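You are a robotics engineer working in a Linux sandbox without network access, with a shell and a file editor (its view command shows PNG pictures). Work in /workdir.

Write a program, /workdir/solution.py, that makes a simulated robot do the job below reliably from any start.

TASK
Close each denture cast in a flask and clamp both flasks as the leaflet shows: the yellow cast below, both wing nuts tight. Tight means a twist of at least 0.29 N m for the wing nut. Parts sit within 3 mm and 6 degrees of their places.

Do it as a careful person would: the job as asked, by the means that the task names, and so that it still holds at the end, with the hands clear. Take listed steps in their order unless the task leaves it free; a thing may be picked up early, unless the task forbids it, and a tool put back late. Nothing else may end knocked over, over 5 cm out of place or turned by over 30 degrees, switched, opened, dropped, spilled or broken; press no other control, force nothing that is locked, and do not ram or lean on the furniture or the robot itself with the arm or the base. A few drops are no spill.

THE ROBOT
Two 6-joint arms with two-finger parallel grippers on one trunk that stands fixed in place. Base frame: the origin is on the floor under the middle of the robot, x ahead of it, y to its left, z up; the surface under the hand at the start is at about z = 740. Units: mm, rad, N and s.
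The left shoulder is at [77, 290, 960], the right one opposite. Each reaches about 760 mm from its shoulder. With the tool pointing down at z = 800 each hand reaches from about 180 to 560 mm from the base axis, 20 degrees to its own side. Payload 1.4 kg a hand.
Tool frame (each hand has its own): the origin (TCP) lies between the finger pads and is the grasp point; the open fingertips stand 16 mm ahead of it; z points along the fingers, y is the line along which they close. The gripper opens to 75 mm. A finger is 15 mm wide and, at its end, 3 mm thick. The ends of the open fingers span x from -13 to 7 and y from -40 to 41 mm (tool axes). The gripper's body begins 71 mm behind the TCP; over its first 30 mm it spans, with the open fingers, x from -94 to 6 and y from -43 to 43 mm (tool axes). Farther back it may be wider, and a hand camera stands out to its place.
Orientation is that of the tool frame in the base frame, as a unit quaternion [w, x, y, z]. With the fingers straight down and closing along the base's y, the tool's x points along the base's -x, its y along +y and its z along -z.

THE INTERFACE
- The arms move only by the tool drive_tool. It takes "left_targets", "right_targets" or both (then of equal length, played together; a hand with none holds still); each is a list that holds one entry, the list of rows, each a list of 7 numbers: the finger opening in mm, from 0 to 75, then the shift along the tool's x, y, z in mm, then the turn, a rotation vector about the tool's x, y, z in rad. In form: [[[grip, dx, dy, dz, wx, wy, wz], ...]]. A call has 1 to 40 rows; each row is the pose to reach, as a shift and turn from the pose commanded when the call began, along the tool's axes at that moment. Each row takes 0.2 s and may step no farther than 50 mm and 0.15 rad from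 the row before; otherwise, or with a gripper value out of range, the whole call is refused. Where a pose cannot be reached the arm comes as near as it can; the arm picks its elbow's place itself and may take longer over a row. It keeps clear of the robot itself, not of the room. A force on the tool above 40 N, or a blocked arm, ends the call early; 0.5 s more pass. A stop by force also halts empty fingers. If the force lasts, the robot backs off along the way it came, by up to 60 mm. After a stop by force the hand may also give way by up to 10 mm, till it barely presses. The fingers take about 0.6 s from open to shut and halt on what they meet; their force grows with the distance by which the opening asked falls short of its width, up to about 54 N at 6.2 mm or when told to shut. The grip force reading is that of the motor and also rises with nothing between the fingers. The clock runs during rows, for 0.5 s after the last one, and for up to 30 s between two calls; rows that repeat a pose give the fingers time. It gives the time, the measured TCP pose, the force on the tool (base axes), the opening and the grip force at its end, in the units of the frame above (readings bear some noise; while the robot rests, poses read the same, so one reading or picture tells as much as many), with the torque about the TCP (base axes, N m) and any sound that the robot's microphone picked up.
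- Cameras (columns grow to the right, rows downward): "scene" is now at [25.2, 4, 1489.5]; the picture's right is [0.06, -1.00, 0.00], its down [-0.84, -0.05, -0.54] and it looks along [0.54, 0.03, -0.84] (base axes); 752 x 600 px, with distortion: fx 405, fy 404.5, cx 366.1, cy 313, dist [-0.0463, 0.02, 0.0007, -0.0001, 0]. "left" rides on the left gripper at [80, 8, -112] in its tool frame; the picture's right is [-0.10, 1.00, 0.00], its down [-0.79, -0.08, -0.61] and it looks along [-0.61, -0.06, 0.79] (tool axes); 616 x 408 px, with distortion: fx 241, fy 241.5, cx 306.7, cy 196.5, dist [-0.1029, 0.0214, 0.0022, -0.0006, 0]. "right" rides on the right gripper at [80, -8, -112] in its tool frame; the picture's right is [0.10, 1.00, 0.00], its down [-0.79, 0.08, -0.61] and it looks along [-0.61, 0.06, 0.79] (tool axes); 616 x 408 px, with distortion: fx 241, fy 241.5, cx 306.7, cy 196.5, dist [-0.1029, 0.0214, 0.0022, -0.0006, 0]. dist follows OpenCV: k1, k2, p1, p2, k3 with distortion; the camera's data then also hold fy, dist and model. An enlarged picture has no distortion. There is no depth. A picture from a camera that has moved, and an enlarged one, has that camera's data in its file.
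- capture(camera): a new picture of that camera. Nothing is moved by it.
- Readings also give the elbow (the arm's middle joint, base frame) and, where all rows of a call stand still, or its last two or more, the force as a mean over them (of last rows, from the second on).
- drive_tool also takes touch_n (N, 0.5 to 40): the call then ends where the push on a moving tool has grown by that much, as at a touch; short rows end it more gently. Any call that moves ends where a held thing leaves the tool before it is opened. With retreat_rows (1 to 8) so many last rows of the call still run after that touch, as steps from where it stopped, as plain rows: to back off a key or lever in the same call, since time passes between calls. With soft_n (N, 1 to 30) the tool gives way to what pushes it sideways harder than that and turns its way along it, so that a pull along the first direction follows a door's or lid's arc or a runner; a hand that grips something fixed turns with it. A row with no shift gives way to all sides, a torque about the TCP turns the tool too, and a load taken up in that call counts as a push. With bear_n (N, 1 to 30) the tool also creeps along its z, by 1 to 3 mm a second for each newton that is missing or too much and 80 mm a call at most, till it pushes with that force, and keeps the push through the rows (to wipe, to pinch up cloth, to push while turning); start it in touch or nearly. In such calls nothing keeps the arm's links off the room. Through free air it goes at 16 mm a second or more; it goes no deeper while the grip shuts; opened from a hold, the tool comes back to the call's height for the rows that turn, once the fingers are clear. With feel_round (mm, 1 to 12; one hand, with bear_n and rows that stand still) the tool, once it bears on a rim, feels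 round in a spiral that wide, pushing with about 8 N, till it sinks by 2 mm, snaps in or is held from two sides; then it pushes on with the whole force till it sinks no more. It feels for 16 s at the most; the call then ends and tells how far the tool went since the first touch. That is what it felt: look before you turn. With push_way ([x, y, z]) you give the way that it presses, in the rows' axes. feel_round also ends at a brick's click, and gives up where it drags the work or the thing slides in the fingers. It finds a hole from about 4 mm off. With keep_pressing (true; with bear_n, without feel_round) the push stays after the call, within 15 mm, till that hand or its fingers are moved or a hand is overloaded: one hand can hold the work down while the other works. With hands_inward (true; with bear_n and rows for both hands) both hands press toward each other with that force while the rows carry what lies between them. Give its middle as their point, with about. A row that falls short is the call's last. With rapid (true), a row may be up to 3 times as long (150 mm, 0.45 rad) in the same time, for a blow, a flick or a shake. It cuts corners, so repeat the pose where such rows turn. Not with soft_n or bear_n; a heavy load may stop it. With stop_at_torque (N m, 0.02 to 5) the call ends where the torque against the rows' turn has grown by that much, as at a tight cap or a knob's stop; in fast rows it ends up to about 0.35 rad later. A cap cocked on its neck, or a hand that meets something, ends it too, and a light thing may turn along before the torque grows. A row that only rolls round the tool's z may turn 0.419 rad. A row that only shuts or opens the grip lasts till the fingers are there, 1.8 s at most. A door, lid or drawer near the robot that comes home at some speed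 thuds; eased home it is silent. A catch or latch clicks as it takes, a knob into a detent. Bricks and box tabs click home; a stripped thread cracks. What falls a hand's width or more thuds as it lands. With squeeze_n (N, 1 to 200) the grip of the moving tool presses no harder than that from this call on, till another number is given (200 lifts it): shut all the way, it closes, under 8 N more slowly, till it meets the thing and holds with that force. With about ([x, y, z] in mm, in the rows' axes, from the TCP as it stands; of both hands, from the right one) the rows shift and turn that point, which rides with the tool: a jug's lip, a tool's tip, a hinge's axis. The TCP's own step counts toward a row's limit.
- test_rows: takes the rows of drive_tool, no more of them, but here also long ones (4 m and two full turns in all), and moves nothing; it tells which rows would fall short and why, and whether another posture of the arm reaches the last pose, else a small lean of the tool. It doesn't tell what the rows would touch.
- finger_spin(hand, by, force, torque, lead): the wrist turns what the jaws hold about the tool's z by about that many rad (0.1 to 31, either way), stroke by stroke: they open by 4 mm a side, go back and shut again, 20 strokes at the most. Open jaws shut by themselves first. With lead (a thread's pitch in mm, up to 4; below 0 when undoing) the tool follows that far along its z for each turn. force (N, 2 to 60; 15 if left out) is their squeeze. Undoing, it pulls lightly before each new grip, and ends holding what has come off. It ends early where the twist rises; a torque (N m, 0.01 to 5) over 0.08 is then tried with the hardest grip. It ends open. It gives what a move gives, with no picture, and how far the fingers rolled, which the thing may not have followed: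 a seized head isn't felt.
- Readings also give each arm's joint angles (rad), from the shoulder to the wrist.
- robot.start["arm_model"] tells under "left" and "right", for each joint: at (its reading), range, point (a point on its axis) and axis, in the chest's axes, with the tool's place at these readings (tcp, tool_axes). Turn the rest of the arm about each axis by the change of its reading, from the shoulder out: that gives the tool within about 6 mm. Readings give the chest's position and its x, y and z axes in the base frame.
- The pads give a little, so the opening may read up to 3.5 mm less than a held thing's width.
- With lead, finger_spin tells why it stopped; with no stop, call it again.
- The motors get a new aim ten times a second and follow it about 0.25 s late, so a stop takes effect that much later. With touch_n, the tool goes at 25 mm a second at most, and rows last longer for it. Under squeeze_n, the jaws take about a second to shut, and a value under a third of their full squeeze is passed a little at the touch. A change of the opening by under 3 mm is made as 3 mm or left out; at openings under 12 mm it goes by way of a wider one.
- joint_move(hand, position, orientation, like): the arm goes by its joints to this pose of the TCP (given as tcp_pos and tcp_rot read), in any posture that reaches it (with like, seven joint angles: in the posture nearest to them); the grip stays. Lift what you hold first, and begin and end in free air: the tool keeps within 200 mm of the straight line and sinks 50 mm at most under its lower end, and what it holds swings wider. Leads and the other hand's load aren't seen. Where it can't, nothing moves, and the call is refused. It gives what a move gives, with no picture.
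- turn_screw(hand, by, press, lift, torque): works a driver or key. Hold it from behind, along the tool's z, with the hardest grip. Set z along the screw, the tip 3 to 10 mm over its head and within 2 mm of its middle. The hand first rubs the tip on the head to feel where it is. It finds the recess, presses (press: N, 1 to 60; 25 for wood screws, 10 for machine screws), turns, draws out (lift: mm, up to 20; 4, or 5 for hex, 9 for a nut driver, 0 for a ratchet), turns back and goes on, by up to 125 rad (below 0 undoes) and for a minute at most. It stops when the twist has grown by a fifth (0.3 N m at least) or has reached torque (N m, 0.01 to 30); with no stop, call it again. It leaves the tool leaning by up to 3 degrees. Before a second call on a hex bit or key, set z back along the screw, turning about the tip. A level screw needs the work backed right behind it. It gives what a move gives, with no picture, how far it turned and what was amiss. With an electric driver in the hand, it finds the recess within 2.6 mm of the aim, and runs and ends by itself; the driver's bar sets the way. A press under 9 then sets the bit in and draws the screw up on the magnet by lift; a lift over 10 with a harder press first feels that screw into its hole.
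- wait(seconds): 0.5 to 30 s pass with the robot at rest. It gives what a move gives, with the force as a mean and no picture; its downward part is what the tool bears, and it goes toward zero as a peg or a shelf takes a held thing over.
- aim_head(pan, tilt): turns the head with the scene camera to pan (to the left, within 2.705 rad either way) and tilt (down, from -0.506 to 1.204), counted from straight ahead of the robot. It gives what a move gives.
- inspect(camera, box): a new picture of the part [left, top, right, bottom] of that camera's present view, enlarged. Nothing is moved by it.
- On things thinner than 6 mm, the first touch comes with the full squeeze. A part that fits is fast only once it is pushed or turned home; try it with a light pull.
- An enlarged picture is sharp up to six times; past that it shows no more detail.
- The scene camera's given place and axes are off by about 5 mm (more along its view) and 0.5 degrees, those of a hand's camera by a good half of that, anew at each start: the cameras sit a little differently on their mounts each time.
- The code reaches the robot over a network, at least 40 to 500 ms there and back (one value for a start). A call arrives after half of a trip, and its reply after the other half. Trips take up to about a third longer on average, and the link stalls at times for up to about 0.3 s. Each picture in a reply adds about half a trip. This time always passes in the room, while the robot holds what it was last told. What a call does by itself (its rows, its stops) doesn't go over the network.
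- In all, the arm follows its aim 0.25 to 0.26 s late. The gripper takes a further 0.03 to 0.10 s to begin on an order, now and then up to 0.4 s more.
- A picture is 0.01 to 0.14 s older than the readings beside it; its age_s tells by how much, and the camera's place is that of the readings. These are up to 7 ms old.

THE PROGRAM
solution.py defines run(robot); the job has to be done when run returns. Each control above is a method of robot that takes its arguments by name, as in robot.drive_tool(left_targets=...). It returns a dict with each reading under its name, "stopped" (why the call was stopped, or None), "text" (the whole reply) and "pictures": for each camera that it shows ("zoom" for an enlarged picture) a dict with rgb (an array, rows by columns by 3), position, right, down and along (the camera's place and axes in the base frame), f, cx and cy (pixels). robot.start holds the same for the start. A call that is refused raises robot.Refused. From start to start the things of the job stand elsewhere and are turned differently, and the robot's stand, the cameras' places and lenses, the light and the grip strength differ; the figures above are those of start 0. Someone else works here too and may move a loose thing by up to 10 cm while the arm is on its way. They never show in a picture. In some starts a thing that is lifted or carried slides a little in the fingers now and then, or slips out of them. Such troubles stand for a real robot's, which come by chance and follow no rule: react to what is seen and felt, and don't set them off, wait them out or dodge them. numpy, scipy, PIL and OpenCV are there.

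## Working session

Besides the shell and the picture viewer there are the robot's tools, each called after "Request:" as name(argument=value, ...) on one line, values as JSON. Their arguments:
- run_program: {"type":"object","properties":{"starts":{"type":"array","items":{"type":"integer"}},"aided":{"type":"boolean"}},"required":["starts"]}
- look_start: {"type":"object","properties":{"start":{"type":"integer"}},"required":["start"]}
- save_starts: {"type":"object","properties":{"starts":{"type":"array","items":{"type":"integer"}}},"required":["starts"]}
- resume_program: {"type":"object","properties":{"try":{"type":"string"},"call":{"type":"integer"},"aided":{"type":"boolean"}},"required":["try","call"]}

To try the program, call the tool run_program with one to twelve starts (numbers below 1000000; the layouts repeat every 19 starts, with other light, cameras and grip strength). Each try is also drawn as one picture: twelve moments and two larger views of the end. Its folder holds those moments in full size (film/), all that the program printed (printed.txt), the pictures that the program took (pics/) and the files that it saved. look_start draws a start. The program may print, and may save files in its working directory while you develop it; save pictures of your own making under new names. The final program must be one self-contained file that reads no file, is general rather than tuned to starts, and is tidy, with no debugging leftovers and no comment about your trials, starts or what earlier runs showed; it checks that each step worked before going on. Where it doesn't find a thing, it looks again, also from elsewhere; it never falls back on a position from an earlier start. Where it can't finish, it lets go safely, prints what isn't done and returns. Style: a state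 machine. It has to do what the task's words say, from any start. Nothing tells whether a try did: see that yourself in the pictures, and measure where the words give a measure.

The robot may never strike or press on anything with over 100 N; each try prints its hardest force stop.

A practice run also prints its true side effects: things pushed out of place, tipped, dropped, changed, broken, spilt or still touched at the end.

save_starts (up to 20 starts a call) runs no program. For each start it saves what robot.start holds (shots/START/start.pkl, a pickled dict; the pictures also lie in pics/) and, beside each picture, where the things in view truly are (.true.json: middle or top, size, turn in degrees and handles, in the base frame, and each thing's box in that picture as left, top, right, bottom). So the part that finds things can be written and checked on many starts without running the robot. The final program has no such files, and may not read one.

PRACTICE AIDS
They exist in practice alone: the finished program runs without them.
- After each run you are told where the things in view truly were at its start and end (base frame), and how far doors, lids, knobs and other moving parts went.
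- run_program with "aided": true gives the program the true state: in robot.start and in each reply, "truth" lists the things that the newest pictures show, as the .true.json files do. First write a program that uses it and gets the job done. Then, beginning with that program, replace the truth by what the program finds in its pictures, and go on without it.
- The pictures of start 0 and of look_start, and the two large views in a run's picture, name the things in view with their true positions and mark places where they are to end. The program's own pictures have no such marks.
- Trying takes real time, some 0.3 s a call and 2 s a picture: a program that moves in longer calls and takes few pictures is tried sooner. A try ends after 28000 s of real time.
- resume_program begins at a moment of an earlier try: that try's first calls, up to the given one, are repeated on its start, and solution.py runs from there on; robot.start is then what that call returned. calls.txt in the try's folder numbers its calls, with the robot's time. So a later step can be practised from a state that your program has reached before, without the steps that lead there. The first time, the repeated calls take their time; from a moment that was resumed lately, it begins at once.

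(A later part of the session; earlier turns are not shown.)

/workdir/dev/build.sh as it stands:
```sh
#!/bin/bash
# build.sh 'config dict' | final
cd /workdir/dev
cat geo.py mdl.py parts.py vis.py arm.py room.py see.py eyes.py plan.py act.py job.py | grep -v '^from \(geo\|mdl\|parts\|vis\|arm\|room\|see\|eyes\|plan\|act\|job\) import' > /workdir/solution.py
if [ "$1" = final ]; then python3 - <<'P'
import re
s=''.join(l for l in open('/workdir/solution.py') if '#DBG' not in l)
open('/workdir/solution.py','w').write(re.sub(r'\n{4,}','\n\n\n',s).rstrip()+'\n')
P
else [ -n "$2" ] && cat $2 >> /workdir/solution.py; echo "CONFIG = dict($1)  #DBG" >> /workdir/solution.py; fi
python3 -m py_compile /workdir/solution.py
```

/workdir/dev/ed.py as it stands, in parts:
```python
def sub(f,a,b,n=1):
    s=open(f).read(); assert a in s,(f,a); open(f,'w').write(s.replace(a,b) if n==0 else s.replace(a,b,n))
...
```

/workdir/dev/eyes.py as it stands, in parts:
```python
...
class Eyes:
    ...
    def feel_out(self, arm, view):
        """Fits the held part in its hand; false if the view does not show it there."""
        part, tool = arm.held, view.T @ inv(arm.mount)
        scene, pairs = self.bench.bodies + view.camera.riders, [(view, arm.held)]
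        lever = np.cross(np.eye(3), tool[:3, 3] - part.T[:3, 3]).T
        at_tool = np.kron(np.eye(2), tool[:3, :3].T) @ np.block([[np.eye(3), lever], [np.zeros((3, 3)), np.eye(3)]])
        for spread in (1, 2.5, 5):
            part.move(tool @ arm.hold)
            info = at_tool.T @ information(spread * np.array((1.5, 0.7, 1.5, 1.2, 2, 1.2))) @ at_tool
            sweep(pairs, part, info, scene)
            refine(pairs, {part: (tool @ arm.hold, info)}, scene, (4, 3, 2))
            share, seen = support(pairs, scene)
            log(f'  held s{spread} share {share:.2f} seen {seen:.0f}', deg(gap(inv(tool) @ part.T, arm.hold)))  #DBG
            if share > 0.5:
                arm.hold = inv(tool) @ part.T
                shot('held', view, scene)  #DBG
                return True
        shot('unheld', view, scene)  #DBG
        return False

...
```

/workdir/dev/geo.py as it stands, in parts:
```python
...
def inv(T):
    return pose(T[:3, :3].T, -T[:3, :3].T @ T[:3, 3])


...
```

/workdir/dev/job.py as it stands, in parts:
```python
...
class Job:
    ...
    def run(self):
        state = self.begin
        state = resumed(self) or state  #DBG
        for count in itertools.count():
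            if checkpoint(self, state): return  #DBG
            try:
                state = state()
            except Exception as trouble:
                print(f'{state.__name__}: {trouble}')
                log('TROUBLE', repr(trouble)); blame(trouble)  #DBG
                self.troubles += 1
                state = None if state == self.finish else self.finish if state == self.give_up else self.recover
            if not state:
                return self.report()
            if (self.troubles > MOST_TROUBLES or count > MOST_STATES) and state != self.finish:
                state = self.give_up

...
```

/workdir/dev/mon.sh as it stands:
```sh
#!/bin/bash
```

```bash
cd /workdir/dev; cat vis.py mdl.py
```

```text
from parts import *
# ---------------------------------------------------------------- fitting shapes to pictures

# Brightness and two colour contrasts, from relative changes of red, green and blue.
CONTRAST = np.array([[0.35, 0.45, 0.2], [1.2, 0.0, -1.2], [-0.9, 1.8, -0.9]]).T


class Frame:
    """A pose, and the bodies that move with it."""

    def __init__(self, T, riders=()):
        self.T, self.riders = T, list(riders)

    def move(self, T):
        for rider in self.riders:
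            rider.move(T @ inv(self.T) @ rider.T)
        self.T = T


class Body(Frame):
    """A shape at a pose, and the grasps that have failed on it."""

    def __init__(self, kind, T, shape=None):
        super().__init__(T)
        self.kind, self.shape = kind, shape or SHAPES[kind]
        self.botched = []

    @property
    def middle(self):
        return apply(self.T, self.shape.middle)

    @property
    def cloud(self):
        return apply(self.T, self.shape.cloud)


def stated_pose(picture):
    u, _, v = np.linalg.svd(np.column_stack([picture['right'], picture['down'], picture['along']]))
    return pose(u @ v, picture['position'])


class View:
    """A picture free of distortion, from a camera frame with x right, y down and z along."""

    def __init__(self, picture, camera=None):
        self.f, self.centre = picture['f'], np.array([picture['cx'], picture['cy']])
        rgb = picture['rgb']
        if picture.get('dist') is not None:
            lens = np.array([[self.f, 0, self.centre[0]], [0, picture['fy'], self.centre[1]], [0, 0, 1]])
            ideal = lens.copy()
            ideal[1, 1] = self.f
            rgb = cv2.undistort(rgb, lens, np.asarray(picture['dist']), None, ideal)
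        self.rgb = cv2.GaussianBlur(rgb.astype(np.float32), (0, 0), 0.7)
        self.size = np.array(rgb.shape[1::-1])
        self.camera = camera or Frame(stated_pose(picture))
        self.bench, self.pyramid = np.array(BENCH), {}

    @property
    def T(self):
        return self.camera.T

    def gradients(self, scale):
        """The contrasts across columns and across rows, in the picture shrunk by that scale."""
        if scale not in self.pyramid:
            small = cv2.resize(self.rgb, None, fx=1 / scale, fy=1 / scale, interpolation=cv2.INTER_AREA)
            small = np.pad(cv2.GaussianBlur(small, (0, 0), 0.6), ((1, 1), (1, 1), (0, 0)), 'edge')
            self.pyramid[scale] = np.stack([contrast(small[1:-1, 2:], small[1:-1, :-2]),
                                            contrast(small[2:, 1:-1], small[:-2, 1:-1])], 2).astype(np.float32)
        return self.pyramid[scale]

    def pixels(self, local):
        return self.centre + self.f * local[..., :2] / np.maximum(local[..., 2:], 1.0)

    def project(self, points):
        return self.pixels(apply(inv(self.T), points))

    def rays(self, pixels):
        xy = (np.asarray(pixels, float) - self.centre) / self.f
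        return np.concatenate([xy, np.ones(xy.shape[:-1] + (1,))], -1)

    def on_level(self, pixels, z):
        rays = self.rays(pixels) @ self.T[:3, :3].T
        return self.T[:3, 3] + rays * ((z - self.T[2, 3]) / np.minimum(rays[..., 2:], -1e-3))

    def sample(self, pixels):
        grid = pixels.astype(np.float32)
        return cv2.remap(self.rgb, grid[..., 0], grid[..., 1], cv2.INTER_LINEAR, borderMode=cv2.BORDER_REPLICATE)

    def shows(self, pixels, border=4):
        return ((pixels > border) & (pixels < self.size - border - 1)).all(-1)


def shaded(body):
    upward = body.shape.normals @ body.T[2, :3]
    light = np.where(upward > 0, 0.55 + 0.45 * upward, 0.55 + 0.2 * upward)[:, None]
    colours = body.shape.colours
    peak = colours.max(1, keepdims=True)
    return peak * light * (colours / peak) ** (1.2 - 0.2 * light)


def trace(view, bodies, pixels):
    """Depth and colour of the nearest face at each pixel; the bench where there is none."""
    rays = view.rays(pixels).astype(np.float32)
    nearness, colour = np.zeros(len(rays)), np.tile(np.array(BENCH, float) * 0.9, (len(rays), 1))
    to_camera = inv(view.T)
    for body in bodies:
        T = to_camera @ body.T
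        middle = apply(T, body.shape.middle)
        near = np.flatnonzero(norm(np.cross(unit(rays), middle), axis=1) < body.shape.radius)
        if not len(near):
            continue
        faces, normals = apply(T, body.shape.faces), body.shape.normals @ T[:3, :3].T
        offset = (faces[:, 0] * normals).sum(1)
        front = np.flatnonzero(offset < -1e-6)
        if not len(front):
            continue
        faces = faces[front]
        walls = np.cross(faces, np.roll(faces, -1, 1) - faces).astype(np.float32)
        some = rays[near]
        inside = some @ walls[:, 0].T <= 1e-3
        for k in range(1, 4):
            inside &= some @ walls[:, k].T <= 1e-3
        inverse = (some @ (normals[front] / offset[front, None]).astype(np.float32).T) * inside
        face = inverse.argmax(1)
        best = inverse[np.arange(len(near)), face]
        nearer = best > nearness[near]
        nearness[near[nearer]] = best[nearer]
        colour[near[nearer]] = shaded(body)[front[face[nearer]]]
    return 1 / np.maximum(nearness, 1e-9), colour


def contrast(a, b):
    return (2 * (a - b) / (a + b + 30)) @ CONTRAST


class Edges:
    """The points of a body's edges that a view should show, and the contrast across each."""

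    def __init__(self, view, body, others=(), most=600):
        shape, T = body.shape, inv(view.T) @ body.T
        facing = ((inv(T)[:3, 3] - shape.faces[:, 0]) * shape.normals).sum(1) > 0
        a, b = facing[shape.between].T
        local = apply(T, shape.points)
        pixels = view.pixels(local)
        index = np.flatnonzero(np.where(shape.crease, a | b, a != b) & (local[:, 2] > 25) & view.shows(pixels))
        if len(index) > most:
            index = index[np.linspace(0, len(index) - 1, most).astype(int)]
        local, pixels = local[index], pixels[index]
        along = view.pixels(local + shape.ways[index] @ T[:3, :3].T) - pixels
        across = unit(along[:, ::-1] * [1, -1])
        depth, colour = trace(view, [body] + [other for other in others if other is not body],
                              np.vstack([pixels + across, pixels - across]))
        n = len(index)
        slack = 1.5 + 5 * local[:, 2] / view.f
        expected = contrast(colour[:n], colour[n:])
        seen = (abs(np.minimum(depth[:n], depth[n:]) - local[:, 2]) < slack) & (norm(expected, axis=1) > 0.12)
        self.view, self.body = view, body
        self.index, self.across, self.expected = index[seen], across[seen], expected[seen]
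        self.points = shape.points[self.index]
        stretch = norm(along, axis=1) * local[:, 2] / view.f
        boldness = np.clip(norm(expected, axis=1) / 0.4, 0.3, 1)
        self.weights = (shape.weights[index] * np.minimum(stretch, 1) * boldness)[seen]

    def __len__(self):
        return len(self.index)

    def pixels(self):
        return self.view.project(apply(self.body.T, self.points))

    def profile(self, reach, stride=1.0):
        """How well, and how steeply, the picture shows each edge at offsets across it."""
        offsets = np.arange(-reach - 1, reach + 2) * stride
        line = self.pixels()[:, None] + offsets[None, :, None] * self.across[:, None]
        along = self.across[:, None, ::-1] * [1.5, -1.5]
        rgb = (self.view.sample(line - along) + self.view.sample(line) + self.view.sample(line + along)) / 3
        seen = contrast(rgb[:, 2:], rgb[:, :-2])
        quality, match = self.agreement(seen)
        return quality, match * (rgb[:, 2:] + rgb[:, :-2]).sum(2)

    def agreement(self, seen):
        size = norm(self.expected, axis=1)[:, None].astype(np.float32)
        match = np.einsum('nkc,nc->nk', seen, self.expected.astype(np.float32)) / size
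        miss = np.sqrt(np.maximum(np.einsum('nkc,nkc->nk', seen, seen) - match ** 2, 0))
        good = np.maximum(match - 0.5 * miss, 0)
        return good / (good + 0.04 + 0.1 * size), match

    def motion(self, owner):
        """How each pixel moves with a step of the body or of the camera."""
        world, pixels = apply(self.body.T, self.points), self.pixels()
        steps = np.eye(6) * np.array([1, 1, 1, 0.01, 0.01, 0.01]) * (-1 if owner is self.view.camera else 1)
        moved = [world + step[:3] + np.cross(step[3:], world - owner.T[:3, 3]) for step in steps]
        return np.stack([(self.view.project(points) - pixels) / abs(step.sum())
                         for points, step in zip(moved, steps)], 2)

    def score(self, pixels, scale):
        """The summed match of the edges for each of many placings (points x placings x 2)."""
        field = self.view.gradients(scale)
        cells = np.clip((pixels + 0.5) / scale, 0, np.array(field.shape[1::-1]) - 1).astype(int)
        both = field[cells[..., 1], cells[..., 0]]
        seen = np.einsum('nkac,na->nkc', both, self.across.astype(np.float32))
        return self.weights @ self.agreement(seen)[0]

    def find(self, reach):
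        """Looks for each edge within reach pixels; sets found (pixels), offset and quality."""
        quality, slope = self.profile(reach + 1)
        peak = (slope[:, 1:-1] >= slope[:, :-2]) & (slope[:, 1:-1] > slope[:, 2:])
        offsets = np.arange(-reach, reach + 1)
        best = (quality[:, 1:-1] * peak * np.exp(-0.5 * (offsets / reach) ** 2)).argmax(1)
        rows = np.arange(len(best))
        a, b, c = slope[rows, best], slope[rows, best + 1], slope[rows, best + 2]
        self.offset = offsets[best] + np.clip(0.5 * (a - c) / np.minimum(a - 2 * b + c, -1e-6), -0.5, 0.5)
        self.quality = np.clip(2.5 * quality[rows, best + 1] - 0.3, 0, 1) * peak[rows, best]
        self.found = self.pixels() + self.offset[:, None] * self.across

    def slopes(self, owners):
        """The edges' misses in pixels, and their change with a step of each owner that moves them."""
        view, world = self.view, apply(self.body.T, self.points)
        local = apply(inv(view.T), world)
        miss = ((view.pixels(local) - self.found) * self.across).sum(1)
        sideways = view.f * self.across / local[:, 2:]
        pull = np.column_stack([sideways, -(sideways * local[:, :2]).sum(1) / local[:, 2]]) @ view.T[:3, :3].T
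        return miss, {owner: np.hstack([pull, np.cross(world - owner.T[:3, 3], pull)]) * (-1 if owner is view.camera else 1)
                      for owner in owners if owner in (self.body, view.camera) or self.body in owner.riders}

    def support(self, within=1.5):
        """The share of the edges that the picture shows where they should be."""
        if len(self) < 3:
            return 0.0
        self.find(3)
        hit = self.quality * np.exp(-0.5 * (self.offset / within) ** 2)
        return float(hit @ self.weights / self.weights.sum())


def information(spread):
    """From the spreads of x, y, z (mm) and of the turns about them (degrees)."""
    return np.diag(1 / (np.array(spread, float) * [1, 1, 1, rad(1), rad(1), rad(1)]) ** 2)


def refine(pairs, priors, scene, reaches=(6, 3, 3), most=400):
    """Fits the poses of the bodies and cameras in priors {owner: (pose, information)} to the pictures.

    Returns the information of the fit, in the order of priors.
    """
    slot = {owner: slice(6 * k, 6 * k + 6) for k, owner in enumerate(priors)}
    for reach in reaches:
        groups = [edges for edges in (Edges(view, body, scene, most) for view, body in pairs) if len(edges) > 2]
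        for edges in groups:
            edges.find(reach)
        for tolerance in (reach / 2, reach / 3, reach / 4):
            H, g = np.zeros((6 * len(slot),) * 2), np.zeros(6 * len(slot))
            for owner, (T, info) in priors.items():
                H[slot[owner], slot[owner]] += info
                g[slot[owner]] += info @ gap(owner.T, T)
            for edges in groups:
                miss, slopes = edges.slopes(priors)
                weight = 0.3 * edges.quality * edges.weights / (1 + (miss / tolerance) ** 2)
                for owner, J in slopes.items():
                    g[slot[owner]] += J.T @ (weight * miss)
                    for other, K in slopes.items():
                        H[slot[owner], slot[other]] += J.T @ (weight[:, None] * K)
            step = -np.linalg.solve(H, g)
            for owner in priors:
                owner.move(nudged(owner.T, step[slot[owner]]))
    return H


def sweep(pairs, owner, info, scene, tries=1200, most=160):
    """Moves a body or camera to the best match of edges within its spread, coarse to fine."""
    share = max(30, most // len(pairs))
    groups = [edges for edges in (Edges(view, body, scene, 2 * share) for view, body in pairs) if len(edges) > 2]
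    if not groups:
        return 0.0
    motions = [edges.motion(owner) for edges in groups]
    starts = [edges.pixels() for edges in groups]
    J = np.concatenate(motions).reshape(-1, 6)
    effect = J.T @ J / len(J)
    blur = math.sqrt(np.trace(effect @ np.linalg.inv(info)))
    scale = int(2 ** np.clip(round(math.log2(max(blur, 1) / 4)), 0, 3))
    chance = np.random.default_rng(0)
    steps = chance.standard_normal((tries, 6)) @ np.linalg.cholesky(np.linalg.inv(info)).T
    steps[0] = 0
    total = sum(edges.weights.sum() for edges in groups)
    for fineness in [scale] + [scale >> k for k in range(4) if scale >> k] + [0.5]:
        score = sum(edges.score(start[:, None] + (motion @ steps.T).transpose(0, 2, 1), max(fineness, 1))
                    for edges, start, motion in zip(groups, starts, motions)) / total
        score -= 0.004 * ((steps @ info) * steps).sum(1)
        best = steps[np.argsort(-score)[:12]]
        jitter = np.linalg.cholesky(np.linalg.inv(2 * info + effect / (0.6 * fineness) ** 2)).T
        steps = np.vstack([best, np.repeat(best, 30, 0) + chance.standard_normal((360, 6)) @ jitter])
    owner.move(nudged(owner.T, best[0]))
    return float(score.max())


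def support(pairs, scene):
    """The share of the visible edges that are where they should be, and how many are visible."""
    groups = [Edges(view, body, scene) for view, body in pairs]
    total = sum(edges.weights.sum() for edges in groups)
    return sum(edges.support() * edges.weights.sum() for edges in groups) / max(total, 1e-6), total


from geo import *
# ---------------------------------------------------------------- shapes

BENCH = (205, 205, 205)
BRASS = (184, 158, 95)
PLASTER = (198, 192, 187)
SLATE = (96, 107, 122)
STEEL = (155, 156, 160)
MIRROR = (92, 92, 95)
RED = (195, 84, 82)
GREEN = (80, 138, 95)
GUM = (205, 102, 116)
TOOTH = (232, 222, 208)
YELLOW = (205, 180, 112)
BLUE = (122, 150, 180)
BLACK = (55, 53, 56)


class Shape:
    """Flat faces with colours, and the edges between them."""

    def __init__(self):
        self.faces, self.colours, self.edges, self.sides, self.creased = [], [], [], [], []

    def loft(self, loops, colours, smooth=(), mute=(), faceted=False):
        """Skins anticlockwise loops that follow a profile outward, up and inward again.

        Smooth loops show only as outlines, mute ones never; faceted shows the seams as well.
        """
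        first, n = len(self.faces), len(loops[0])
        bands = len(loops) - 1
        closed = np.allclose(loops[0], loops[-1])
        for k in range(bands):
            low, high = loops[k], loops[k + 1]
            for i in range(n):
                j = (i + 1) % n
                self.faces.append([low[i], low[j], high[j], high[i]])
                self.colours.append(colours[k] if isinstance(colours, list) else colours)
                self._edge(low[j], high[j], first + k * n + i, first + k * n + j, faceted)
                if (k or closed) and k not in mute:
                    self._edge(low[i], low[j], first + (k - 1) % bands * n + i, first + k * n + i,
                               k not in smooth)
        return self

    def _edge(self, a, b, face, other, creased):
        self.edges.append([a, b])
        self.sides.append([face, other])
        self.creased.append(creased)

    def finish(self, spacing=3.0):
        self.faces, self.colours = np.array(self.faces, float), np.array(self.colours, float)
        self.edges, sides = np.array(self.edges, float), np.array(self.sides)
        self.normals = unit(np.cross(self.faces[:, 2] - self.faces[:, 0], self.faces[:, 3] - self.faces[:, 1]))
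        span = self.edges[:, 1] - self.edges[:, 0]
        length = norm(span, axis=1)
        bend = (self.normals[sides[:, 0]] * self.normals[sides[:, 1]]).sum(1)
        repaint = (self.colours[sides[:, 0]] != self.colours[sides[:, 1]]).any(1)
        count = np.where((length > 0.8) & ((bend < 0.999) | repaint), np.ceil(length / spacing), 0).astype(int)
        self.on_edge = np.repeat(np.arange(len(count)), count)
        self.at = np.concatenate([(np.arange(c) + 0.5) / max(c, 1) for c in count])
        self.points = self.edges[self.on_edge, 0] + self.at[:, None] * span[self.on_edge]
        self.ways = unit(span)[self.on_edge]
        self.weights = (length / np.maximum(count, 1) / spacing)[self.on_edge]
        self.between = sides[self.on_edge]
        self.crease = np.array(self.creased)[self.on_edge]
        corners = self.faces.reshape(-1, 3)
        self.low, self.high = corners.min(0), corners.max(0)
        self.middle = (self.low + self.high) / 2
        self.radius = norm(corners - self.middle, axis=1).max()
        self.hull = Hull(corners)
        self.cloud = thinned(np.vstack([spread_over(face) for face in self.faces]), 4)
        return self


class Hull:
    """The convex hull of some points."""

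    def __init__(self, points):
        points = np.array(points, float)
        hull = ConvexHull(points)
        self.corners = points[hull.vertices]
        normals = np.unique(hull.equations[:, :3].round(2), axis=0)
        self.normals = np.vstack([unit(normals[::1 + len(normals) // 40]), np.eye(3), -np.eye(3)])
        self.offsets = (self.corners @ self.normals.T).max(0)

    def distance(self, points, most=60.0):
        """A lower bound of the distance to the nearest of the points; below 0 if that lies inside."""
        near = points[((points < self.offsets[-6:-3] + most) & (points > -self.offsets[-3:] - most)).all(1)]
        return float((near @ self.normals.T - self.offsets).max(1).min(initial=most))


def spread_over(face):
    a, b, c, d = face
    u = np.linspace(0, 1, 2 + int(max(norm(b - a), norm(c - d)) / 2.5))[:, None, None]
    v = np.linspace(0, 1, 2 + int(max(norm(d - a), norm(c - b)) / 2.5))[:, None]
    return ((1 - v) * (a + u * (b - a)) + v * (d + u * (c - d))).reshape(-1, 3)


def thinned(points, cell):
    return points[np.unique(np.floor(points / cell) @ (1e6, 1e3, 1), return_index=True)[1]]


def level(xy, z):
    return np.column_stack([xy, np.full(len(xy), float(z))])


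def hub(loop):
    return np.tile(loop.mean(0), (len(loop), 1))


def circle(radius, z, x=0.0, y=0.0, n=16):
    a = np.arange(n) * 2 * math.pi / n
    return level(np.column_stack([x + radius * np.cos(a), y + radius * np.sin(a)]), z)


def mirrored(half):
    """A polygon from its right half, listed from front to back."""
    half = np.array(half, float)
    return np.vstack([half, half[::-1][half[::-1, 0] > 0] * [-1, 1]])


def outline(corners, z, grow=0.0, rounding=0.0):
    """A convex polygon grown outward, with its corners rounded, as a loop at height z."""
    corners = np.array(corners, float)
    way = unit(np.roll(corners, -1, 0) - corners)
    after = np.column_stack([way[:, 1], -way[:, 0]])
    before = np.roll(after, 1, 0)
    mitre = (before + after) / (1 + (before * after).sum(1))[:, None]
    if not rounding:
        return level(corners + grow * mitre, z)
    radius = max(rounding + grow, 0.5)
    centre = corners + (grow - radius) * mitre
    arcs = [centre + radius * way for way in (before, unit(before + after), after)]
    return level(np.stack(arcs, 1).reshape(-1, 2), z)


def rectangle(half_x, half_y):
    return [(half_x, -half_y), (half_x, half_y), (-half_x, half_y), (-half_x, -half_y)]


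def solid(shape, loops, colour, **options):
    return shape.loft([hub(loops[0])] + loops + [hub(loops[-1])], colour, **options)


def tube(shape, loops, colour, **options):
    return shape.loft(loops + loops[:1], colour, **options)
```

```bash
cd /workdir/dev; cat ed.py; python3 - <<'P'
from ed import *
sub('eyes.py', """            if share > 0.5:
                arm.hold = inv(tool) @ part.T""", """            if share > (0.38 if part.kind == 'spring' else 0.5):
                arm.hold = inv(tool) @ part.T""")
sub('job.py', """                print(f'{state.__name__}: {trouble}')
""", """                print(f'{state.__name__}: {trouble}') if self.troubles < 8 else 0
""")
P
cat /workdir/lg.sh; cat mon.sh; ./build.sh "cap=6000"; cd /workdir; df -h . | tail -1; du -sh runs; ls runs | tail -5
```

```text
def sub(f,a,b,n=1):
    s=open(f).read(); assert a in s,(f,a); open(f,'w').write(s.replace(a,b) if n==0 else s.replace(a,b,n))
def between(f,a,b,new):
    s=open(f).read(); i=s.index(a); j=s.index(b,i+1) if b else len(s); open(f,'w').write(s[:i]+new+s[j:])
#!/bin/bash
# lg.sh run [pattern to drop]
grep -v "  shot\|locate . w1 f[0-9]* share 0.[5-9]\|held s1 share 0.[6-9]\|^.\{5,10\} clamp \|STATE choose${2:+\|$2}" /workdir/runs/$1/log.txt | sed 's/np.float64//g; s/array//g; s/robot time/t/; s/  */ /g; s/\[ /[/g' | cut -c1-190; tail -n 8 /workdir/runs/$1/printed.txt
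#!/bin/bash
/dev/vda        252G  3.7G   78G   5% /
2.0G	runs
028_start4
029_start4
030_start4
031_start8
032_start0
```

Request:
run_program(starts=[39,40,41,42,43,44,47,48,49,50,51,52], aided=true)

```text
start 39: the program ran to its end; ended at 1559 s after 856 calls; force stops 0; side effects: none; picture: runs/033_start39/film.png
truly, at the start (base frame, mm): flask clamp middle [468.0, 32.0, 838.0], turned -97.0 degrees; flask bottom middle [387.0, 243.0, 753.0], turned 5.0 degrees; yellow denture cast middle [320.0, -373.0, 753.0], turned 60.0 degrees; flask ring middle [348.0, 399.0, 756.0], turned 8.0 degrees; flask lid middle [295.0, -189.0, 745.0], turned -33.0 degrees; flask bottom middle [627.0, 468.0, 753.0], turned 67.0 degrees; blue denture cast middle [477.0, -353.0, 753.0], turned 115.0 degrees; flask ring middle [513.0, 285.0, 756.0], turned 12.0 degrees; flask lid middle [479.0, -137.0, 745.0], turned 79.0 degrees; pressure plate middle [310.0, 9.0, 745.0], turned -90.0 degrees; red yoke middle [598.0, -134.0, 746.0], turned -82.0 degrees; green spring middle [578.0, 165.0, 755.0], turned 145.0 degrees; green spring middle [599.0, 106.0, 755.0], turned -172.0 degrees; wing nut middle [498.0, 181.0, 751.0], turned -112.0 degrees; wing nut middle [468.0, 414.0, 751.0], turned 41.0 degrees
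truly, at the end (base frame, mm): flask clamp middle [349.0, 3.0, 838.0], turned -92.0 degrees; flask bottom middle [346.0, 4.0, 767.0], turned -92.0 degrees; flask ring middle [348.0, 3.0, 851.0], turned -93.0 degrees; flask lid middle [346.0, 4.0, 807.0], turned -92.0 degrees; flask bottom middle [348.0, 3.0, 826.0], turned -93.0 degrees; flask ring middle [346.0, 4.0, 792.0], turned -92.0 degrees; flask lid middle [347.0, 4.0, 866.0], turned -93.0 degrees; pressure plate middle [349.0, 4.0, 877.0], turned -93.0 degrees; red yoke middle [349.0, 3.0, 918.0], turned -93.0 degrees; green spring middle [345.0, -64.0, 897.0], turned 97.0 degrees; green spring middle [351.0, 71.0, 897.0], turned -160.0 degrees; wing nut middle [346.0, -65.0, 935.0], turned 50.0 degrees; wing nut middle [352.0, 71.0, 935.0], turned -37.0 degrees; green cast middle [338.0, -850.0, 753.0], turned -84.0 degrees
take: the bottom is not where it was
set_down: stopped in row 6 (left hand): the held thing left the tool; the commanded pose is now the measured one
the bottom has slipped out of the hand
Both flasks are clamped and both wing nuts are tight.

start 40: the program ran to its end; ended at 1687 s after 845 calls; force stops 0; side effects: none; picture: runs/033_start40/film.png
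truly, at the start (base frame, mm): flask clamp middle [453.0, -104.0, 838.0], turned -90.0 degrees; flask bottom middle [351.0, 64.0, 753.0], turned 15.0 degrees; yellow denture cast middle [406.0, -556.0, 753.0], turned -51.0 degrees; flask ring middle [349.0, 222.0, 756.0], turned 69.0 degrees; flask lid middle [361.0, -277.0, 745.0], turned 130.0 degrees; flask bottom middle [498.0, 63.0, 753.0], turned 86.0 degrees; blue denture cast middle [430.0, -421.0, 753.0], turned 63.0 degrees; flask ring middle [597.0, 195.0, 756.0], turned -93.0 degrees; flask lid middle [505.0, -311.0, 745.0], turned -10.0 degrees; pressure plate middle [334.0, -102.0, 745.0], turned -80.0 degrees; red yoke middle [609.0, -101.0, 746.0], turned 82.0 degrees; green spring middle [545.0, -160.0, 755.0], turned 73.0 degrees; green spring middle [431.0, 332.0, 755.0], turned -42.0 degrees; wing nut middle [519.0, 327.0, 751.0], turned 55.0 degrees; wing nut middle [594.0, 59.0, 751.0], turned -152.0 degrees
truly, at the end (base frame, mm): flask clamp middle [346.0, -7.0, 838.0], turned -85.0 degrees; flask bottom middle [343.0, -8.0, 826.0], turned -86.0 degrees; flask ring middle [344.0, -6.0, 792.0], turned -85.0 degrees; flask lid middle [343.0, -8.0, 866.0], turned -85.0 degrees; flask bottom middle [344.0, -6.0, 767.0], turned -85.0 degrees; flask ring middle [343.0, -8.0, 851.0], turned -86.0 degrees; flask lid middle [343.0, -6.0, 807.0], turned -85.0 degrees; pressure plate middle [346.0, -7.0, 877.0], turned -86.0 degrees; red yoke middle [346.0, -7.0, 918.0], turned 95.0 degrees; green spring middle [351.0, -75.0, 897.0], turned -62.0 degrees; green spring middle [340.0, 61.0, 897.0], turned -1.0 degrees; wing nut middle [340.0, 61.0, 935.0], turned -42.0 degrees; wing nut middle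 [352.0, -75.0, 935.0], turned -145.0 degrees
take: the yellow cast is not where it was
Both flasks are clamped and both wing nuts are tight.

start 41: the program ran to its end; ended at 785 s after 467 calls; force stops 0; side effects: fl spring1 on the floor; picture: runs/033_start41/film.png
truly, at the start (base frame, mm): flask clamp middle [481.0, -113.0, 838.0], turned -72.0 degrees; flask bottom middle [281.0, 140.0, 753.0], turned 59.0 degrees; yellow denture cast middle [343.0, -356.0, 753.0], turned 83.0 degrees; flask ring middle [540.0, 414.0, 756.0], turned 155.0 degrees; flask lid middle [308.0, -225.0, 745.0], turned -138.0 degrees; flask bottom middle [408.0, 78.0, 753.0], turned -95.0 degrees; blue denture cast middle [433.0, -455.0, 753.0], turned -65.0 degrees; flask ring middle [577.0, 240.0, 756.0], turned -98.0 degrees; flask lid middle [526.0, -289.0, 745.0], turned -84.0 degrees; pressure plate middle [301.0, -36.0, 745.0], turned -82.0 degrees; red yoke middle [575.0, -443.0, 746.0], turned -170.0 degrees; green spring middle [388.0, 224.0, 755.0], turned 17.0 degrees; green spring middle [346.0, 248.0, 755.0], turned 6.0 degrees; wing nut middle [545.0, 65.0, 751.0], turned 18.0 degrees; wing nut middle [341.0, 348.0, 751.0], turned -93.0 degrees; leaflet middle [696.0, -134.0, 873.0], turned -93.0 degrees
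truly, at the end (base frame, mm): flask clamp middle [343.0, -33.0, 838.0], turned -87.0 degrees; flask bottom middle [340.0, -34.0, 826.0], turned -87.0 degrees; flask ring middle [341.0, -34.0, 851.0], turned -87.0 degrees; flask lid middle [341.0, -32.0, 807.0], turned -87.0 degrees; flask bottom middle [341.0, -32.0, 767.0], turned -87.0 degrees; flask ring middle [341.0, -32.0, 792.0], turned -87.0 degrees; flask lid middle [340.0, -34.0, 866.0], turned -87.0 degrees; pressure plate middle [342.0, -34.0, 877.0], turned -87.0 degrees; red yoke middle [575.0, -443.0, 746.0], turned -170.0 degrees; green spring middle [338.0, 34.0, 897.0], turned -110.0 degrees; green spring middle [-220.0, 142.0, 10.0], turned -177.0 degrees; wing nut middle [545.0, 65.0, 751.0], turned 18.0 degrees; wing nut middle [341.0, 348.0, 751.0], turned -93.0 degrees
put_on: stopped in row 6 (right hand): the held thing left the tool; the commanded pose is now the measured one
the spring has slipped out of the hand
no spring is within reach
no spring is within reach
no spring is within reach
Not done: the spring is not on; the yoke is not on; the nut is not on; the nut is not on

start 42: the program ran to its end; ended at 1596 s after 795 calls; force stops 0; side effects: none; picture: runs/033_start42/film.png
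truly, at the start (base frame, mm): flask clamp middle [481.0, -187.0, 838.0], turned 15.0 degrees; flask bottom middle [351.0, 29.0, 753.0], turned -91.0 degrees; yellow denture cast middle [321.0, -511.0, 753.0], turned 9.0 degrees; flask ring middle [323.0, 194.0, 756.0], turned -15.0 degrees; flask lid middle [352.0, -397.0, 745.0], turned -104.0 degrees; flask bottom middle [519.0, 31.0, 753.0], turned -157.0 degrees; blue denture cast middle [506.0, -518.0, 753.0], turned 105.0 degrees; flask ring middle [466.0, 181.0, 756.0], turned -15.0 degrees; flask lid middle [493.0, -363.0, 745.0], turned 173.0 degrees; pressure plate middle [323.0, -199.0, 745.0], turned -76.0 degrees; red yoke middle [611.0, -382.0, 746.0], turned -69.0 degrees; green spring middle [561.0, 216.0, 755.0], turned -80.0 degrees; green spring middle [442.0, -54.0, 755.0], turned -177.0 degrees; wing nut middle [624.0, -35.0, 751.0], turned -118.0 degrees; wing nut middle [618.0, 230.0, 751.0], turned -40.0 degrees
truly, at the end (base frame, mm): flask clamp middle [349.0, -31.0, 838.0], turned 88.0 degrees; flask bottom middle [350.0, -30.0, 767.0], turned 88.0 degrees; flask ring middle [352.0, -31.0, 851.0], turned 88.0 degrees; flask lid middle [352.0, -31.0, 866.0], turned 88.0 degrees; flask bottom middle [352.0, -31.0, 826.0], turned 88.0 degrees; flask ring middle [350.0, -30.0, 792.0], turned 88.0 degrees; flask lid middle [350.0, -30.0, 807.0], turned 88.0 degrees; pressure plate middle [350.0, -31.0, 877.0], turned -92.0 degrees; red yoke middle [349.0, -31.0, 918.0], turned 88.0 degrees; green spring middle [352.0, 37.0, 897.0], turned -116.0 degrees; green spring middle [347.0, -98.0, 897.0], turned -132.0 degrees; wing nut middle [346.0, -99.0, 935.0], turned -122.0 degrees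; wing nut middle [352.0, 37.0, 935.0], turned -32.0 degrees
take: the ring has been moved
Both flasks are clamped and both wing nuts are tight.

start 43: the program ran to its end; ended at 802 s after 446 calls; force stops 0; side effects: none; picture: runs/033_start43/film.png
truly, at the start (base frame, mm): flask clamp middle [536.0, -149.0, 838.0], turned 3.0 degrees; flask bottom middle [455.0, 353.0, 753.0], turned -87.0 degrees; yellow denture cast middle [353.0, -383.0, 753.0], turned -9.0 degrees; flask ring middle [380.0, 186.0, 756.0], turned 72.0 degrees; flask lid middle [333.0, -255.0, 745.0], turned -115.0 degrees; flask bottom middle [541.0, 108.0, 753.0], turned -65.0 degrees; blue denture cast middle [478.0, -451.0, 753.0], turned -159.0 degrees; flask ring middle [673.0, 288.0, 756.0], turned -13.0 degrees; flask lid middle [489.0, -290.0, 745.0], turned 13.0 degrees; pressure plate middle [324.0, -57.0, 745.0], turned 102.0 degrees; red yoke middle [616.0, -483.0, 746.0], turned -126.0 degrees; green spring middle [721.0, 108.0, 755.0], turned 60.0 degrees; green spring middle [462.0, 1.0, 755.0], turned 11.0 degrees; wing nut middle [488.0, 207.0, 751.0], turned -164.0 degrees; wing nut middle [541.0, -43.0, 751.0], turned 60.0 degrees
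truly, at the end (base frame, mm): flask clamp middle [353.0, -9.0, 838.0], turned 87.0 degrees; flask bottom middle [354.0, -9.0, 826.0], turned 87.0 degrees; flask ring middle [353.0, -8.0, 792.0], turned 87.0 degrees; flask lid middle [354.0, -9.0, 866.0], turned 87.0 degrees; flask bottom middle [353.0, -8.0, 767.0], turned 87.0 degrees; flask ring middle [354.0, -9.0, 851.0], turned 87.0 degrees; flask lid middle [353.0, -8.0, 807.0], turned 87.0 degrees; pressure plate middle [353.0, -9.0, 877.0], turned 86.0 degrees; red yoke middle [616.0, -483.0, 746.0], turned -126.0 degrees; green spring middle [721.0, 108.0, 755.0], turned 60.0 degrees; green spring middle [356.0, 59.0, 897.0], turned -175.0 degrees; wing nut middle [488.0, 207.0, 751.0], turned -164.0 degrees; wing nut middle [479.0, 61.0, 751.0], turned 120.0 degrees
take: the spring has been moved
no spring is within reach
no spring is within reach
no spring is within reach
no spring is within reach
Not done: the spring is not on; the yoke is not on; the nut is not on; the nut is not on

start 44: the program ran to its end; ended at 1744 s after 811 calls; force stops 0; side effects: none; picture: runs/033_start44/film.png
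truly, at the start (base frame, mm): flask clamp middle [462.0, 6.0, 838.0], turned -96.0 degrees; flask bottom middle [328.0, 241.0, 753.0], turned -8.0 degrees; yellow denture cast middle [490.0, -449.0, 753.0], turned 33.0 degrees; flask ring middle [371.0, 466.0, 756.0], turned 36.0 degrees; flask lid middle [330.0, -203.0, 745.0], turned -161.0 degrees; flask bottom middle [452.0, 183.0, 753.0], turned -80.0 degrees; blue denture cast middle [484.0, -339.0, 753.0], turned 11.0 degrees; flask ring middle [565.0, 300.0, 756.0], turned -90.0 degrees; flask lid middle [473.0, -167.0, 745.0], turned -122.0 degrees; pressure plate middle [314.0, 5.0, 745.0], turned -83.0 degrees; red yoke middle [576.0, -136.0, 746.0], turned -99.0 degrees; green spring middle [606.0, 75.0, 755.0], turned -99.0 degrees; green spring middle [558.0, 468.0, 755.0], turned 92.0 degrees; wing nut middle [554.0, 195.0, 751.0], turned 132.0 degrees; wing nut middle [698.0, 366.0, 751.0], turned 7.0 degrees
truly, at the end (base frame, mm): flask clamp middle [352.0, 2.0, 838.0], turned -91.0 degrees; flask bottom middle [351.0, 3.0, 826.0], turned -92.0 degrees; flask ring middle [349.0, 3.0, 792.0], turned -91.0 degrees; flask lid middle [350.0, 3.0, 866.0], turned -92.0 degrees; flask bottom middle [349.0, 3.0, 767.0], turned -91.0 degrees; flask ring middle [351.0, 3.0, 851.0], turned -91.0 degrees; flask lid middle [349.0, 3.0, 807.0], turned -91.0 degrees; pressure plate middle [351.0, 1.0, 877.0], turned -91.0 degrees; red yoke middle [352.0, 2.0, 918.0], turned -91.0 degrees; green spring middle [350.0, -66.0, 897.0], turned -143.0 degrees; green spring middle [353.0, 70.0, 897.0], turned 40.0 degrees; wing nut middle [353.0, 70.0, 935.0], turned 178.0 degrees; wing nut middle [350.0,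 -66.0, 935.0], turned -161.0 degrees; green cast middle [339.0, -850.0, 753.0], turned -84.0 degrees
put_on: stopped in row 16 (left hand): the held thing left the tool; the commanded pose is now the measured one
the bottom has slipped out of the hand
take: the lid is not where it was
check: the bottom sits badly
Both flasks are clamped and both wing nuts are tight.

start 47: the program ran to its end; ended at 2844 s after 2024 calls; force stops 0; side effects: none; picture: runs/033_start47/film.png
truly, at the start (base frame, mm): flask clamp middle [512.0, -38.0, 838.0], turned 104.0 degrees; flask bottom middle [300.0, 154.0, 753.0], turned -114.0 degrees; yellow denture cast middle [452.0, -445.0, 753.0], turned -47.0 degrees; flask ring middle [313.0, 379.0, 756.0], turned -145.0 degrees; flask lid middle [289.0, -186.0, 745.0], turned -157.0 degrees; flask bottom middle [462.0, 154.0, 753.0], turned 87.0 degrees; blue denture cast middle [322.0, -392.0, 753.0], turned -30.0 degrees; flask ring middle [499.0, 283.0, 756.0], turned 106.0 degrees; flask lid middle [438.0, -238.0, 745.0], turned 70.0 degrees; pressure plate middle [333.0, 27.0, 745.0], turned 6.0 degrees; red yoke middle [584.0, -299.0, 746.0], turned 42.0 degrees; green spring middle [400.0, 241.0, 755.0], turned 32.0 degrees; green spring middle [631.0, 314.0, 755.0], turned -82.0 degrees; wing nut middle [431.0, 389.0, 751.0], turned 126.0 degrees; wing nut middle [471.0, 458.0, 751.0], turned -10.0 degrees
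truly, at the end (base frame, mm): flask clamp middle [351.0, -26.0, 838.0], turned 91.0 degrees; flask bottom middle [300.0, 154.0, 753.0], turned -114.0 degrees; yellow denture cast middle [483.0, -441.0, 753.0], turned -27.0 degrees; flask ring middle [313.0, 379.0, 756.0], turned -145.0 degrees; flask lid middle [289.0, -186.0, 745.0], turned -157.0 degrees; flask bottom middle [352.0, -25.0, 767.0], turned 91.0 degrees; blue denture cast middle [322.0, -392.0, 753.0], turned -30.0 degrees; flask ring middle [499.0, 283.0, 756.0], turned 106.0 degrees; flask lid middle [438.0, -238.0, 745.0], turned 70.0 degrees; pressure plate middle [363.0, -321.0, 745.0], turned -24.0 degrees; red yoke middle [584.0, -299.0, 746.0], turned 42.0 degrees; green spring middle [400.0, 241.0, 755.0], turned 32.0 degrees; green spring middle [631.0, 314.0, 755.0], turned -82.0 degrees; wing nut middle [431.0, 389.0, 751.0], turned 126.0 degrees; wing nut middle [471.0, 458.0, 751.0], turned -10.0 degrees; green cast middle [288.0, -850.0, 753.0], turned -84.0 degrees
take: the plate has been moved
take: the yellow cast is not well in the hand
take: the yellow cast is not well in the hand
take: the yellow cast is not where it was
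take: the yellow cast is not well in the hand
take: the yellow cast is not well in the hand
take: the yellow cast is not well in the hand
Not done: the yellow cast is not on; the ring is not on; the lid is not on; the bottom is not on; the blue cast is not on; the ring is not on; the lid is not on; the plate is not on; the spring is not on; the spring is not on; the yoke is not on; the nut is not on; the nut is not on

start 48: the program ran to its end; ended at 3511 s after 2139 calls; force stops 0; side effects: none; picture: runs/033_start48/film.png
truly, at the start (base frame, mm): flask clamp middle [502.0, -58.0, 838.0], turned -90.0 degrees; flask bottom middle [391.0, 188.0, 753.0], turned -1.0 degrees; yellow denture cast middle [374.0, -378.0, 753.0], turned 72.0 degrees; flask ring middle [386.0, 369.0, 756.0], turned -147.0 degrees; flask lid middle [375.0, -196.0, 745.0], turned -84.0 degrees; flask bottom middle [552.0, 118.0, 753.0], turned 163.0 degrees; blue denture cast middle [578.0, -474.0, 753.0], turned -50.0 degrees; flask ring middle [580.0, 344.0, 756.0], turned -134.0 degrees; flask lid middle [520.0, -305.0, 745.0], turned 94.0 degrees; pressure plate middle [380.0, 31.0, 745.0], turned 97.0 degrees; red yoke middle [691.0, -375.0, 746.0], turned -74.0 degrees; green spring middle [573.0, -210.0, 755.0], turned -44.0 degrees; green spring middle [480.0, 229.0, 755.0], turned -93.0 degrees; wing nut middle [607.0, -26.0, 751.0], turned 142.0 degrees; wing nut middle [622.0, 225.0, 751.0], turned -40.0 degrees
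truly, at the end (base frame, mm): flask clamp middle [361.0, 0.0, 838.0], turned -90.0 degrees; flask bottom middle [359.0, 1.0, 767.0], turned -89.0 degrees; flask ring middle [358.0, 1.0, 792.0], turned -89.0 degrees; flask lid middle [358.0, 1.0, 807.0], turned -89.0 degrees; flask bottom middle [360.0, -1.0, 826.0], turned -89.0 degrees; flask ring middle [360.0, -1.0, 851.0], turned -89.0 degrees; flask lid middle [360.0, 0.0, 866.0], turned -89.0 degrees; pressure plate middle [361.0, 0.0, 877.0], turned 90.0 degrees; red yoke middle [360.0, 0.0, 918.0], turned 90.0 degrees; green spring middle [361.0, -69.0, 897.0], turned 3.0 degrees; green spring middle [360.0, 68.0, 897.0], turned 134.0 degrees; wing nut middle [390.0, -166.0, 751.0], turned -167.0 degrees; wing nut middle [361.0, 68.0, 935.0], turned -1.0 degrees
take: the blue cast is not well in the hand
put_on: the nut or its seat does not show
put_on: the nut or its seat does not show
put_on: the nut or its seat does not show
put_on: the nut or its seat does not show
put_on: the nut or its seat does not show
put_on: the nut or its seat does not show
put_on: the nut or its seat does not show
Not done: the nut is not on; a wing nut is not tight

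start 49: the program ran to its end; ended at 1044 s after 529 calls; force stops 0; side effects: none; picture: runs/033_start49/film.png
truly, at the start (base frame, mm): flask clamp middle [476.0, -45.0, 838.0], turned -89.0 degrees; flask bottom middle [336.0, 217.0, 753.0], turned -173.0 degrees; yellow denture cast middle [326.0, -407.0, 753.0], turned -105.0 degrees; flask ring middle [314.0, 383.0, 756.0], turned 137.0 degrees; flask lid middle [323.0, -169.0, 745.0], turned -74.0 degrees; flask bottom middle [575.0, 116.0, 753.0], turned 171.0 degrees; blue denture cast middle [460.0, -378.0, 753.0], turned -105.0 degrees; flask ring middle [498.0, 284.0, 756.0], turned -79.0 degrees; flask lid middle [461.0, -238.0, 745.0], turned 168.0 degrees; pressure plate middle [361.0, 60.0, 745.0], turned -80.0 degrees; red yoke middle [632.0, -344.0, 746.0], turned 67.0 degrees; green spring middle [603.0, -118.0, 755.0], turned 128.0 degrees; green spring middle [672.0, 218.0, 755.0], turned -146.0 degrees; wing nut middle [647.0, -86.0, 751.0], turned 93.0 degrees; wing nut middle [615.0, 418.0, 751.0], turned 131.0 degrees
truly, at the end (base frame, mm): flask clamp middle [341.0, 14.0, 838.0], turned -88.0 degrees; flask bottom middle [339.0, 15.0, 767.0], turned -88.0 degrees; flask ring middle [339.0, 15.0, 792.0], turned -88.0 degrees; flask lid middle [338.0, 15.0, 807.0], turned -88.0 degrees; flask bottom middle [340.0, 15.0, 826.0], turned -88.0 degrees; flask ring middle [340.0, 15.0, 851.0], turned -88.0 degrees; flask lid middle [340.0, 15.0, 866.0], turned -88.0 degrees; pressure plate middle [341.0, 14.0, 877.0], turned -88.0 degrees; red yoke middle [341.0, 14.0, 918.0], turned 92.0 degrees; green spring middle [343.0, -54.0, 897.0], turned 176.0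 degrees; green spring middle [339.0, 82.0, 897.0], turned -53.0 degrees; wing nut middle [647.0, -86.0, 751.0], turned 93.0 degrees; wing nut middle [479.0, 432.0, 751.0], turned 103.0 degrees; green cast middle [338.0, -850.0, 753.0], turned -84.0 degrees
take: the nut is not where it was
set_down: integer division or modulo by zero
set_down: integer division or modulo by zero
set_down: integer division or modulo by zero
set_down: integer division or modulo by zero
set_down: integer division or modulo by zero
set_down: integer division or modulo by zero
set_down: integer division or modulo by zero
Not done: the nut is not on; the nut is not on

start 50: the program ran to its end; ended at 1624 s after 822 calls; force stops 0; side effects: none; picture: runs/033_start50/film.png
truly, at the start (base frame, mm): flask clamp middle [468.0, 8.0, 838.0], turned -86.0 degrees; flask bottom middle [364.0, 176.0, 753.0], turned -173.0 degrees; yellow denture cast middle [426.0, -371.0, 753.0], turned 131.0 degrees; flask ring middle [330.0, 394.0, 756.0], turned 173.0 degrees; flask lid middle [359.0, -169.0, 745.0], turned -95.0 degrees; flask bottom middle [587.0, 210.0, 753.0], turned -96.0 degrees; blue denture cast middle [483.0, -203.0, 753.0], turned 141.0 degrees; flask ring middle [718.0, 305.0, 756.0], turned 141.0 degrees; flask lid middle [599.0, -11.0, 745.0], turned -95.0 degrees; pressure plate middle [303.0, 3.0, 745.0], turned 93.0 degrees; red yoke middle [595.0, -231.0, 746.0], turned -71.0 degrees; green spring middle [301.0, 261.0, 755.0], turned 174.0 degrees; green spring middle [415.0, 406.0, 755.0], turned -113.0 degrees; wing nut middle [510.0, 403.0, 751.0], turned -54.0 degrees; wing nut middle [603.0, 315.0, 751.0], turned 123.0 degrees
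truly, at the end (base frame, mm): flask clamp middle [353.0, 0.0, 838.0], turned -91.0 degrees; flask bottom middle [351.0, 0.0, 767.0], turned -91.0 degrees; flask ring middle [350.0, 0.0, 792.0], turned -90.0 degrees; flask lid middle [350.0, 0.0, 807.0], turned -90.0 degrees; flask bottom middle [351.0, 0.0, 826.0], turned -91.0 degrees; flask ring middle [351.0, 0.0, 851.0], turned -91.0 degrees; flask lid middle [351.0, 0.0, 866.0], turned -91.0 degrees; pressure plate middle [353.0, -1.0, 877.0], turned 90.0 degrees; red yoke middle [352.0, -1.0, 918.0], turned 89.0 degrees; green spring middle [353.0, 68.0, 897.0], turned 86.0 degrees; green spring middle [352.0, -68.0, 897.0], turned 71.0 degrees; wing nut middle [353.0, 68.0, 935.0], turned -77.0 degrees; wing nut middle [352.0, -68.0, 935.0], turned -107.0 degrees; green cast middle [338.0, -850.0, 753.0], turned -84.0 degrees
take: the blue cast is not where it was
Both flasks are clamped and both wing nuts are tight.

start 51: the program ran to its end; ended at 896 s after 544 calls; force stops 0; side effects: none; picture: runs/033_start51/film.png
truly, at the start (base frame, mm): flask clamp middle [553.0, -92.0, 838.0], turned -10.0 degrees; flask bottom middle [393.0, 138.0, 753.0], turned -73.0 degrees; yellow denture cast middle [444.0, -307.0, 753.0], turned 62.0 degrees; flask ring middle [387.0, 264.0, 756.0], turned -87.0 degrees; flask lid middle [387.0, -191.0, 745.0], turned -82.0 degrees; flask bottom middle [635.0, 315.0, 753.0], turned -88.0 degrees; blue denture cast middle [500.0, -441.0, 753.0], turned -15.0 degrees; flask ring middle [515.0, 405.0, 756.0], turned 95.0 degrees; flask lid middle [622.0, -429.0, 745.0], turned 28.0 degrees; pressure plate middle [378.0, -35.0, 745.0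], turned -102.0 degrees; red yoke middle [682.0, -330.0, 746.0], turned -176.0 degrees; green spring middle [426.0, 398.0, 755.0], turned 30.0 degrees; green spring middle [502.0, 239.0, 755.0], turned 133.0 degrees; wing nut middle [756.0, 293.0, 751.0], turned 5.0 degrees; wing nut middle [501.0, 34.0, 751.0], turned 4.0 degrees
truly, at the end (base frame, mm): flask clamp middle [352.0, -12.0, 838.0], turned -90.0 degrees; flask bottom middle [350.0, -13.0, 767.0], turned -89.0 degrees; flask ring middle [350.0, -13.0, 792.0], turned -90.0 degrees; flask lid middle [349.0, -13.0, 807.0], turned -90.0 degrees; flask bottom middle [351.0, -13.0, 826.0], turned -90.0 degrees; blue denture cast middle [351.0, -13.0, 832.0], turned -90.0 degrees; flask ring middle [530.0, -114.0, 756.0], turned -179.0 degrees; flask lid middle [622.0, -429.0, 745.0], turned 28.0 degrees; pressure plate middle [387.0, -440.0, 745.0], turned 108.0 degrees; red yoke middle [682.0, -330.0, 746.0], turned -176.0 degrees; green spring middle [426.0, 398.0, 755.0], turned 30.0 degrees; green spring middle [502.0, 239.0, 755.0], turned 133.0 degrees; wing nut middle [756.0, 293.0, 751.0], turned 5.0 degrees; wing nut middle [415.0, 162.0, 751.0], turned -26.0 degrees
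take: the fingers did not get round the ring
check: the bottom sits badly
check: the ring sits badly
no ring is within reach
no ring is within reach
no ring is within reach
Not done: the ring is not on; the lid is not on; the plate is not on; the spring is not on; the spring is not on; the yoke is not on; the nut is not on; the nut is not on

start 52: the program ran to its end; ended at 1213 s after 622 calls; force stops 0; side effects: none; picture: runs/033_start52/film.png
truly, at the start (base frame, mm): flask clamp middle [485.0, -211.0, 838.0], turned -87.0 degrees; flask bottom middle [319.0, 5.0, 753.0], turned -138.0 degrees; yellow denture cast middle [353.0, -507.0, 753.0], turned 43.0 degrees; flask ring middle [317.0, 171.0, 756.0], turned -117.0 degrees; flask lid middle [316.0, -367.0, 745.0], turned 3.0 degrees; flask bottom middle [486.0, 30.0, 753.0], turned 146.0 degrees; blue denture cast middle [490.0, -540.0, 753.0], turned 12.0 degrees; flask ring middle [513.0, 204.0, 756.0], turned 93.0 degrees; flask lid middle [494.0, -387.0, 745.0], turned 162.0 degrees; pressure plate middle [334.0, -194.0, 745.0], turned -126.0 degrees; red yoke middle [617.0, -531.0, 746.0], turned -136.0 degrees; green spring middle [550.0, -65.0, 755.0], turned -88.0 degrees; green spring middle [626.0, -78.0, 755.0], turned -94.0 degrees; wing nut middle [630.0, -125.0, 751.0], turned -20.0 degrees; wing nut middle [723.0, 183.0, 751.0], turned 87.0 degrees
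truly, at the end (base frame, mm): flask clamp middle [343.0, -15.0, 838.0], turned -90.0 degrees; flask bottom middle [341.0, -15.0, 767.0], turned -90.0 degrees; flask ring middle [341.0, -14.0, 792.0], turned -89.0 degrees; flask lid middle [341.0, -16.0, 866.0], turned -90.0 degrees; flask bottom middle [342.0, -16.0, 826.0], turned -89.0 degrees; flask ring middle [341.0, -16.0, 851.0], turned -89.0 degrees; flask lid middle [341.0, -15.0, 807.0], turned -89.0 degrees; pressure plate middle [343.0, -16.0, 877.0], turned -90.0 degrees; red yoke middle [343.0, -15.0, 918.0], turned -90.0 degrees; green spring middle [344.0, -84.0, 897.0], turned -87.0 degrees; green spring middle [343.0, 53.0, 897.0], turned 40.0 degrees; wing nut middle [485.0, -230.0, 751.0], turned 11.0 degrees; wing nut middle [723.0, 183.0, 751.0], turned 87.0 degrees
set_down: integer division or modulo by zero
set_down: integer division or modulo by zero
set_down: integer division or modulo by zero
set_down: integer division or modulo by zero
set_down: integer division or modulo by zero
set_down: integer division or modulo by zero
set_down: integer division or modulo by zero
set_down: integer division or modulo by zero
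Not done: the nut is not on; the nut is not on
```

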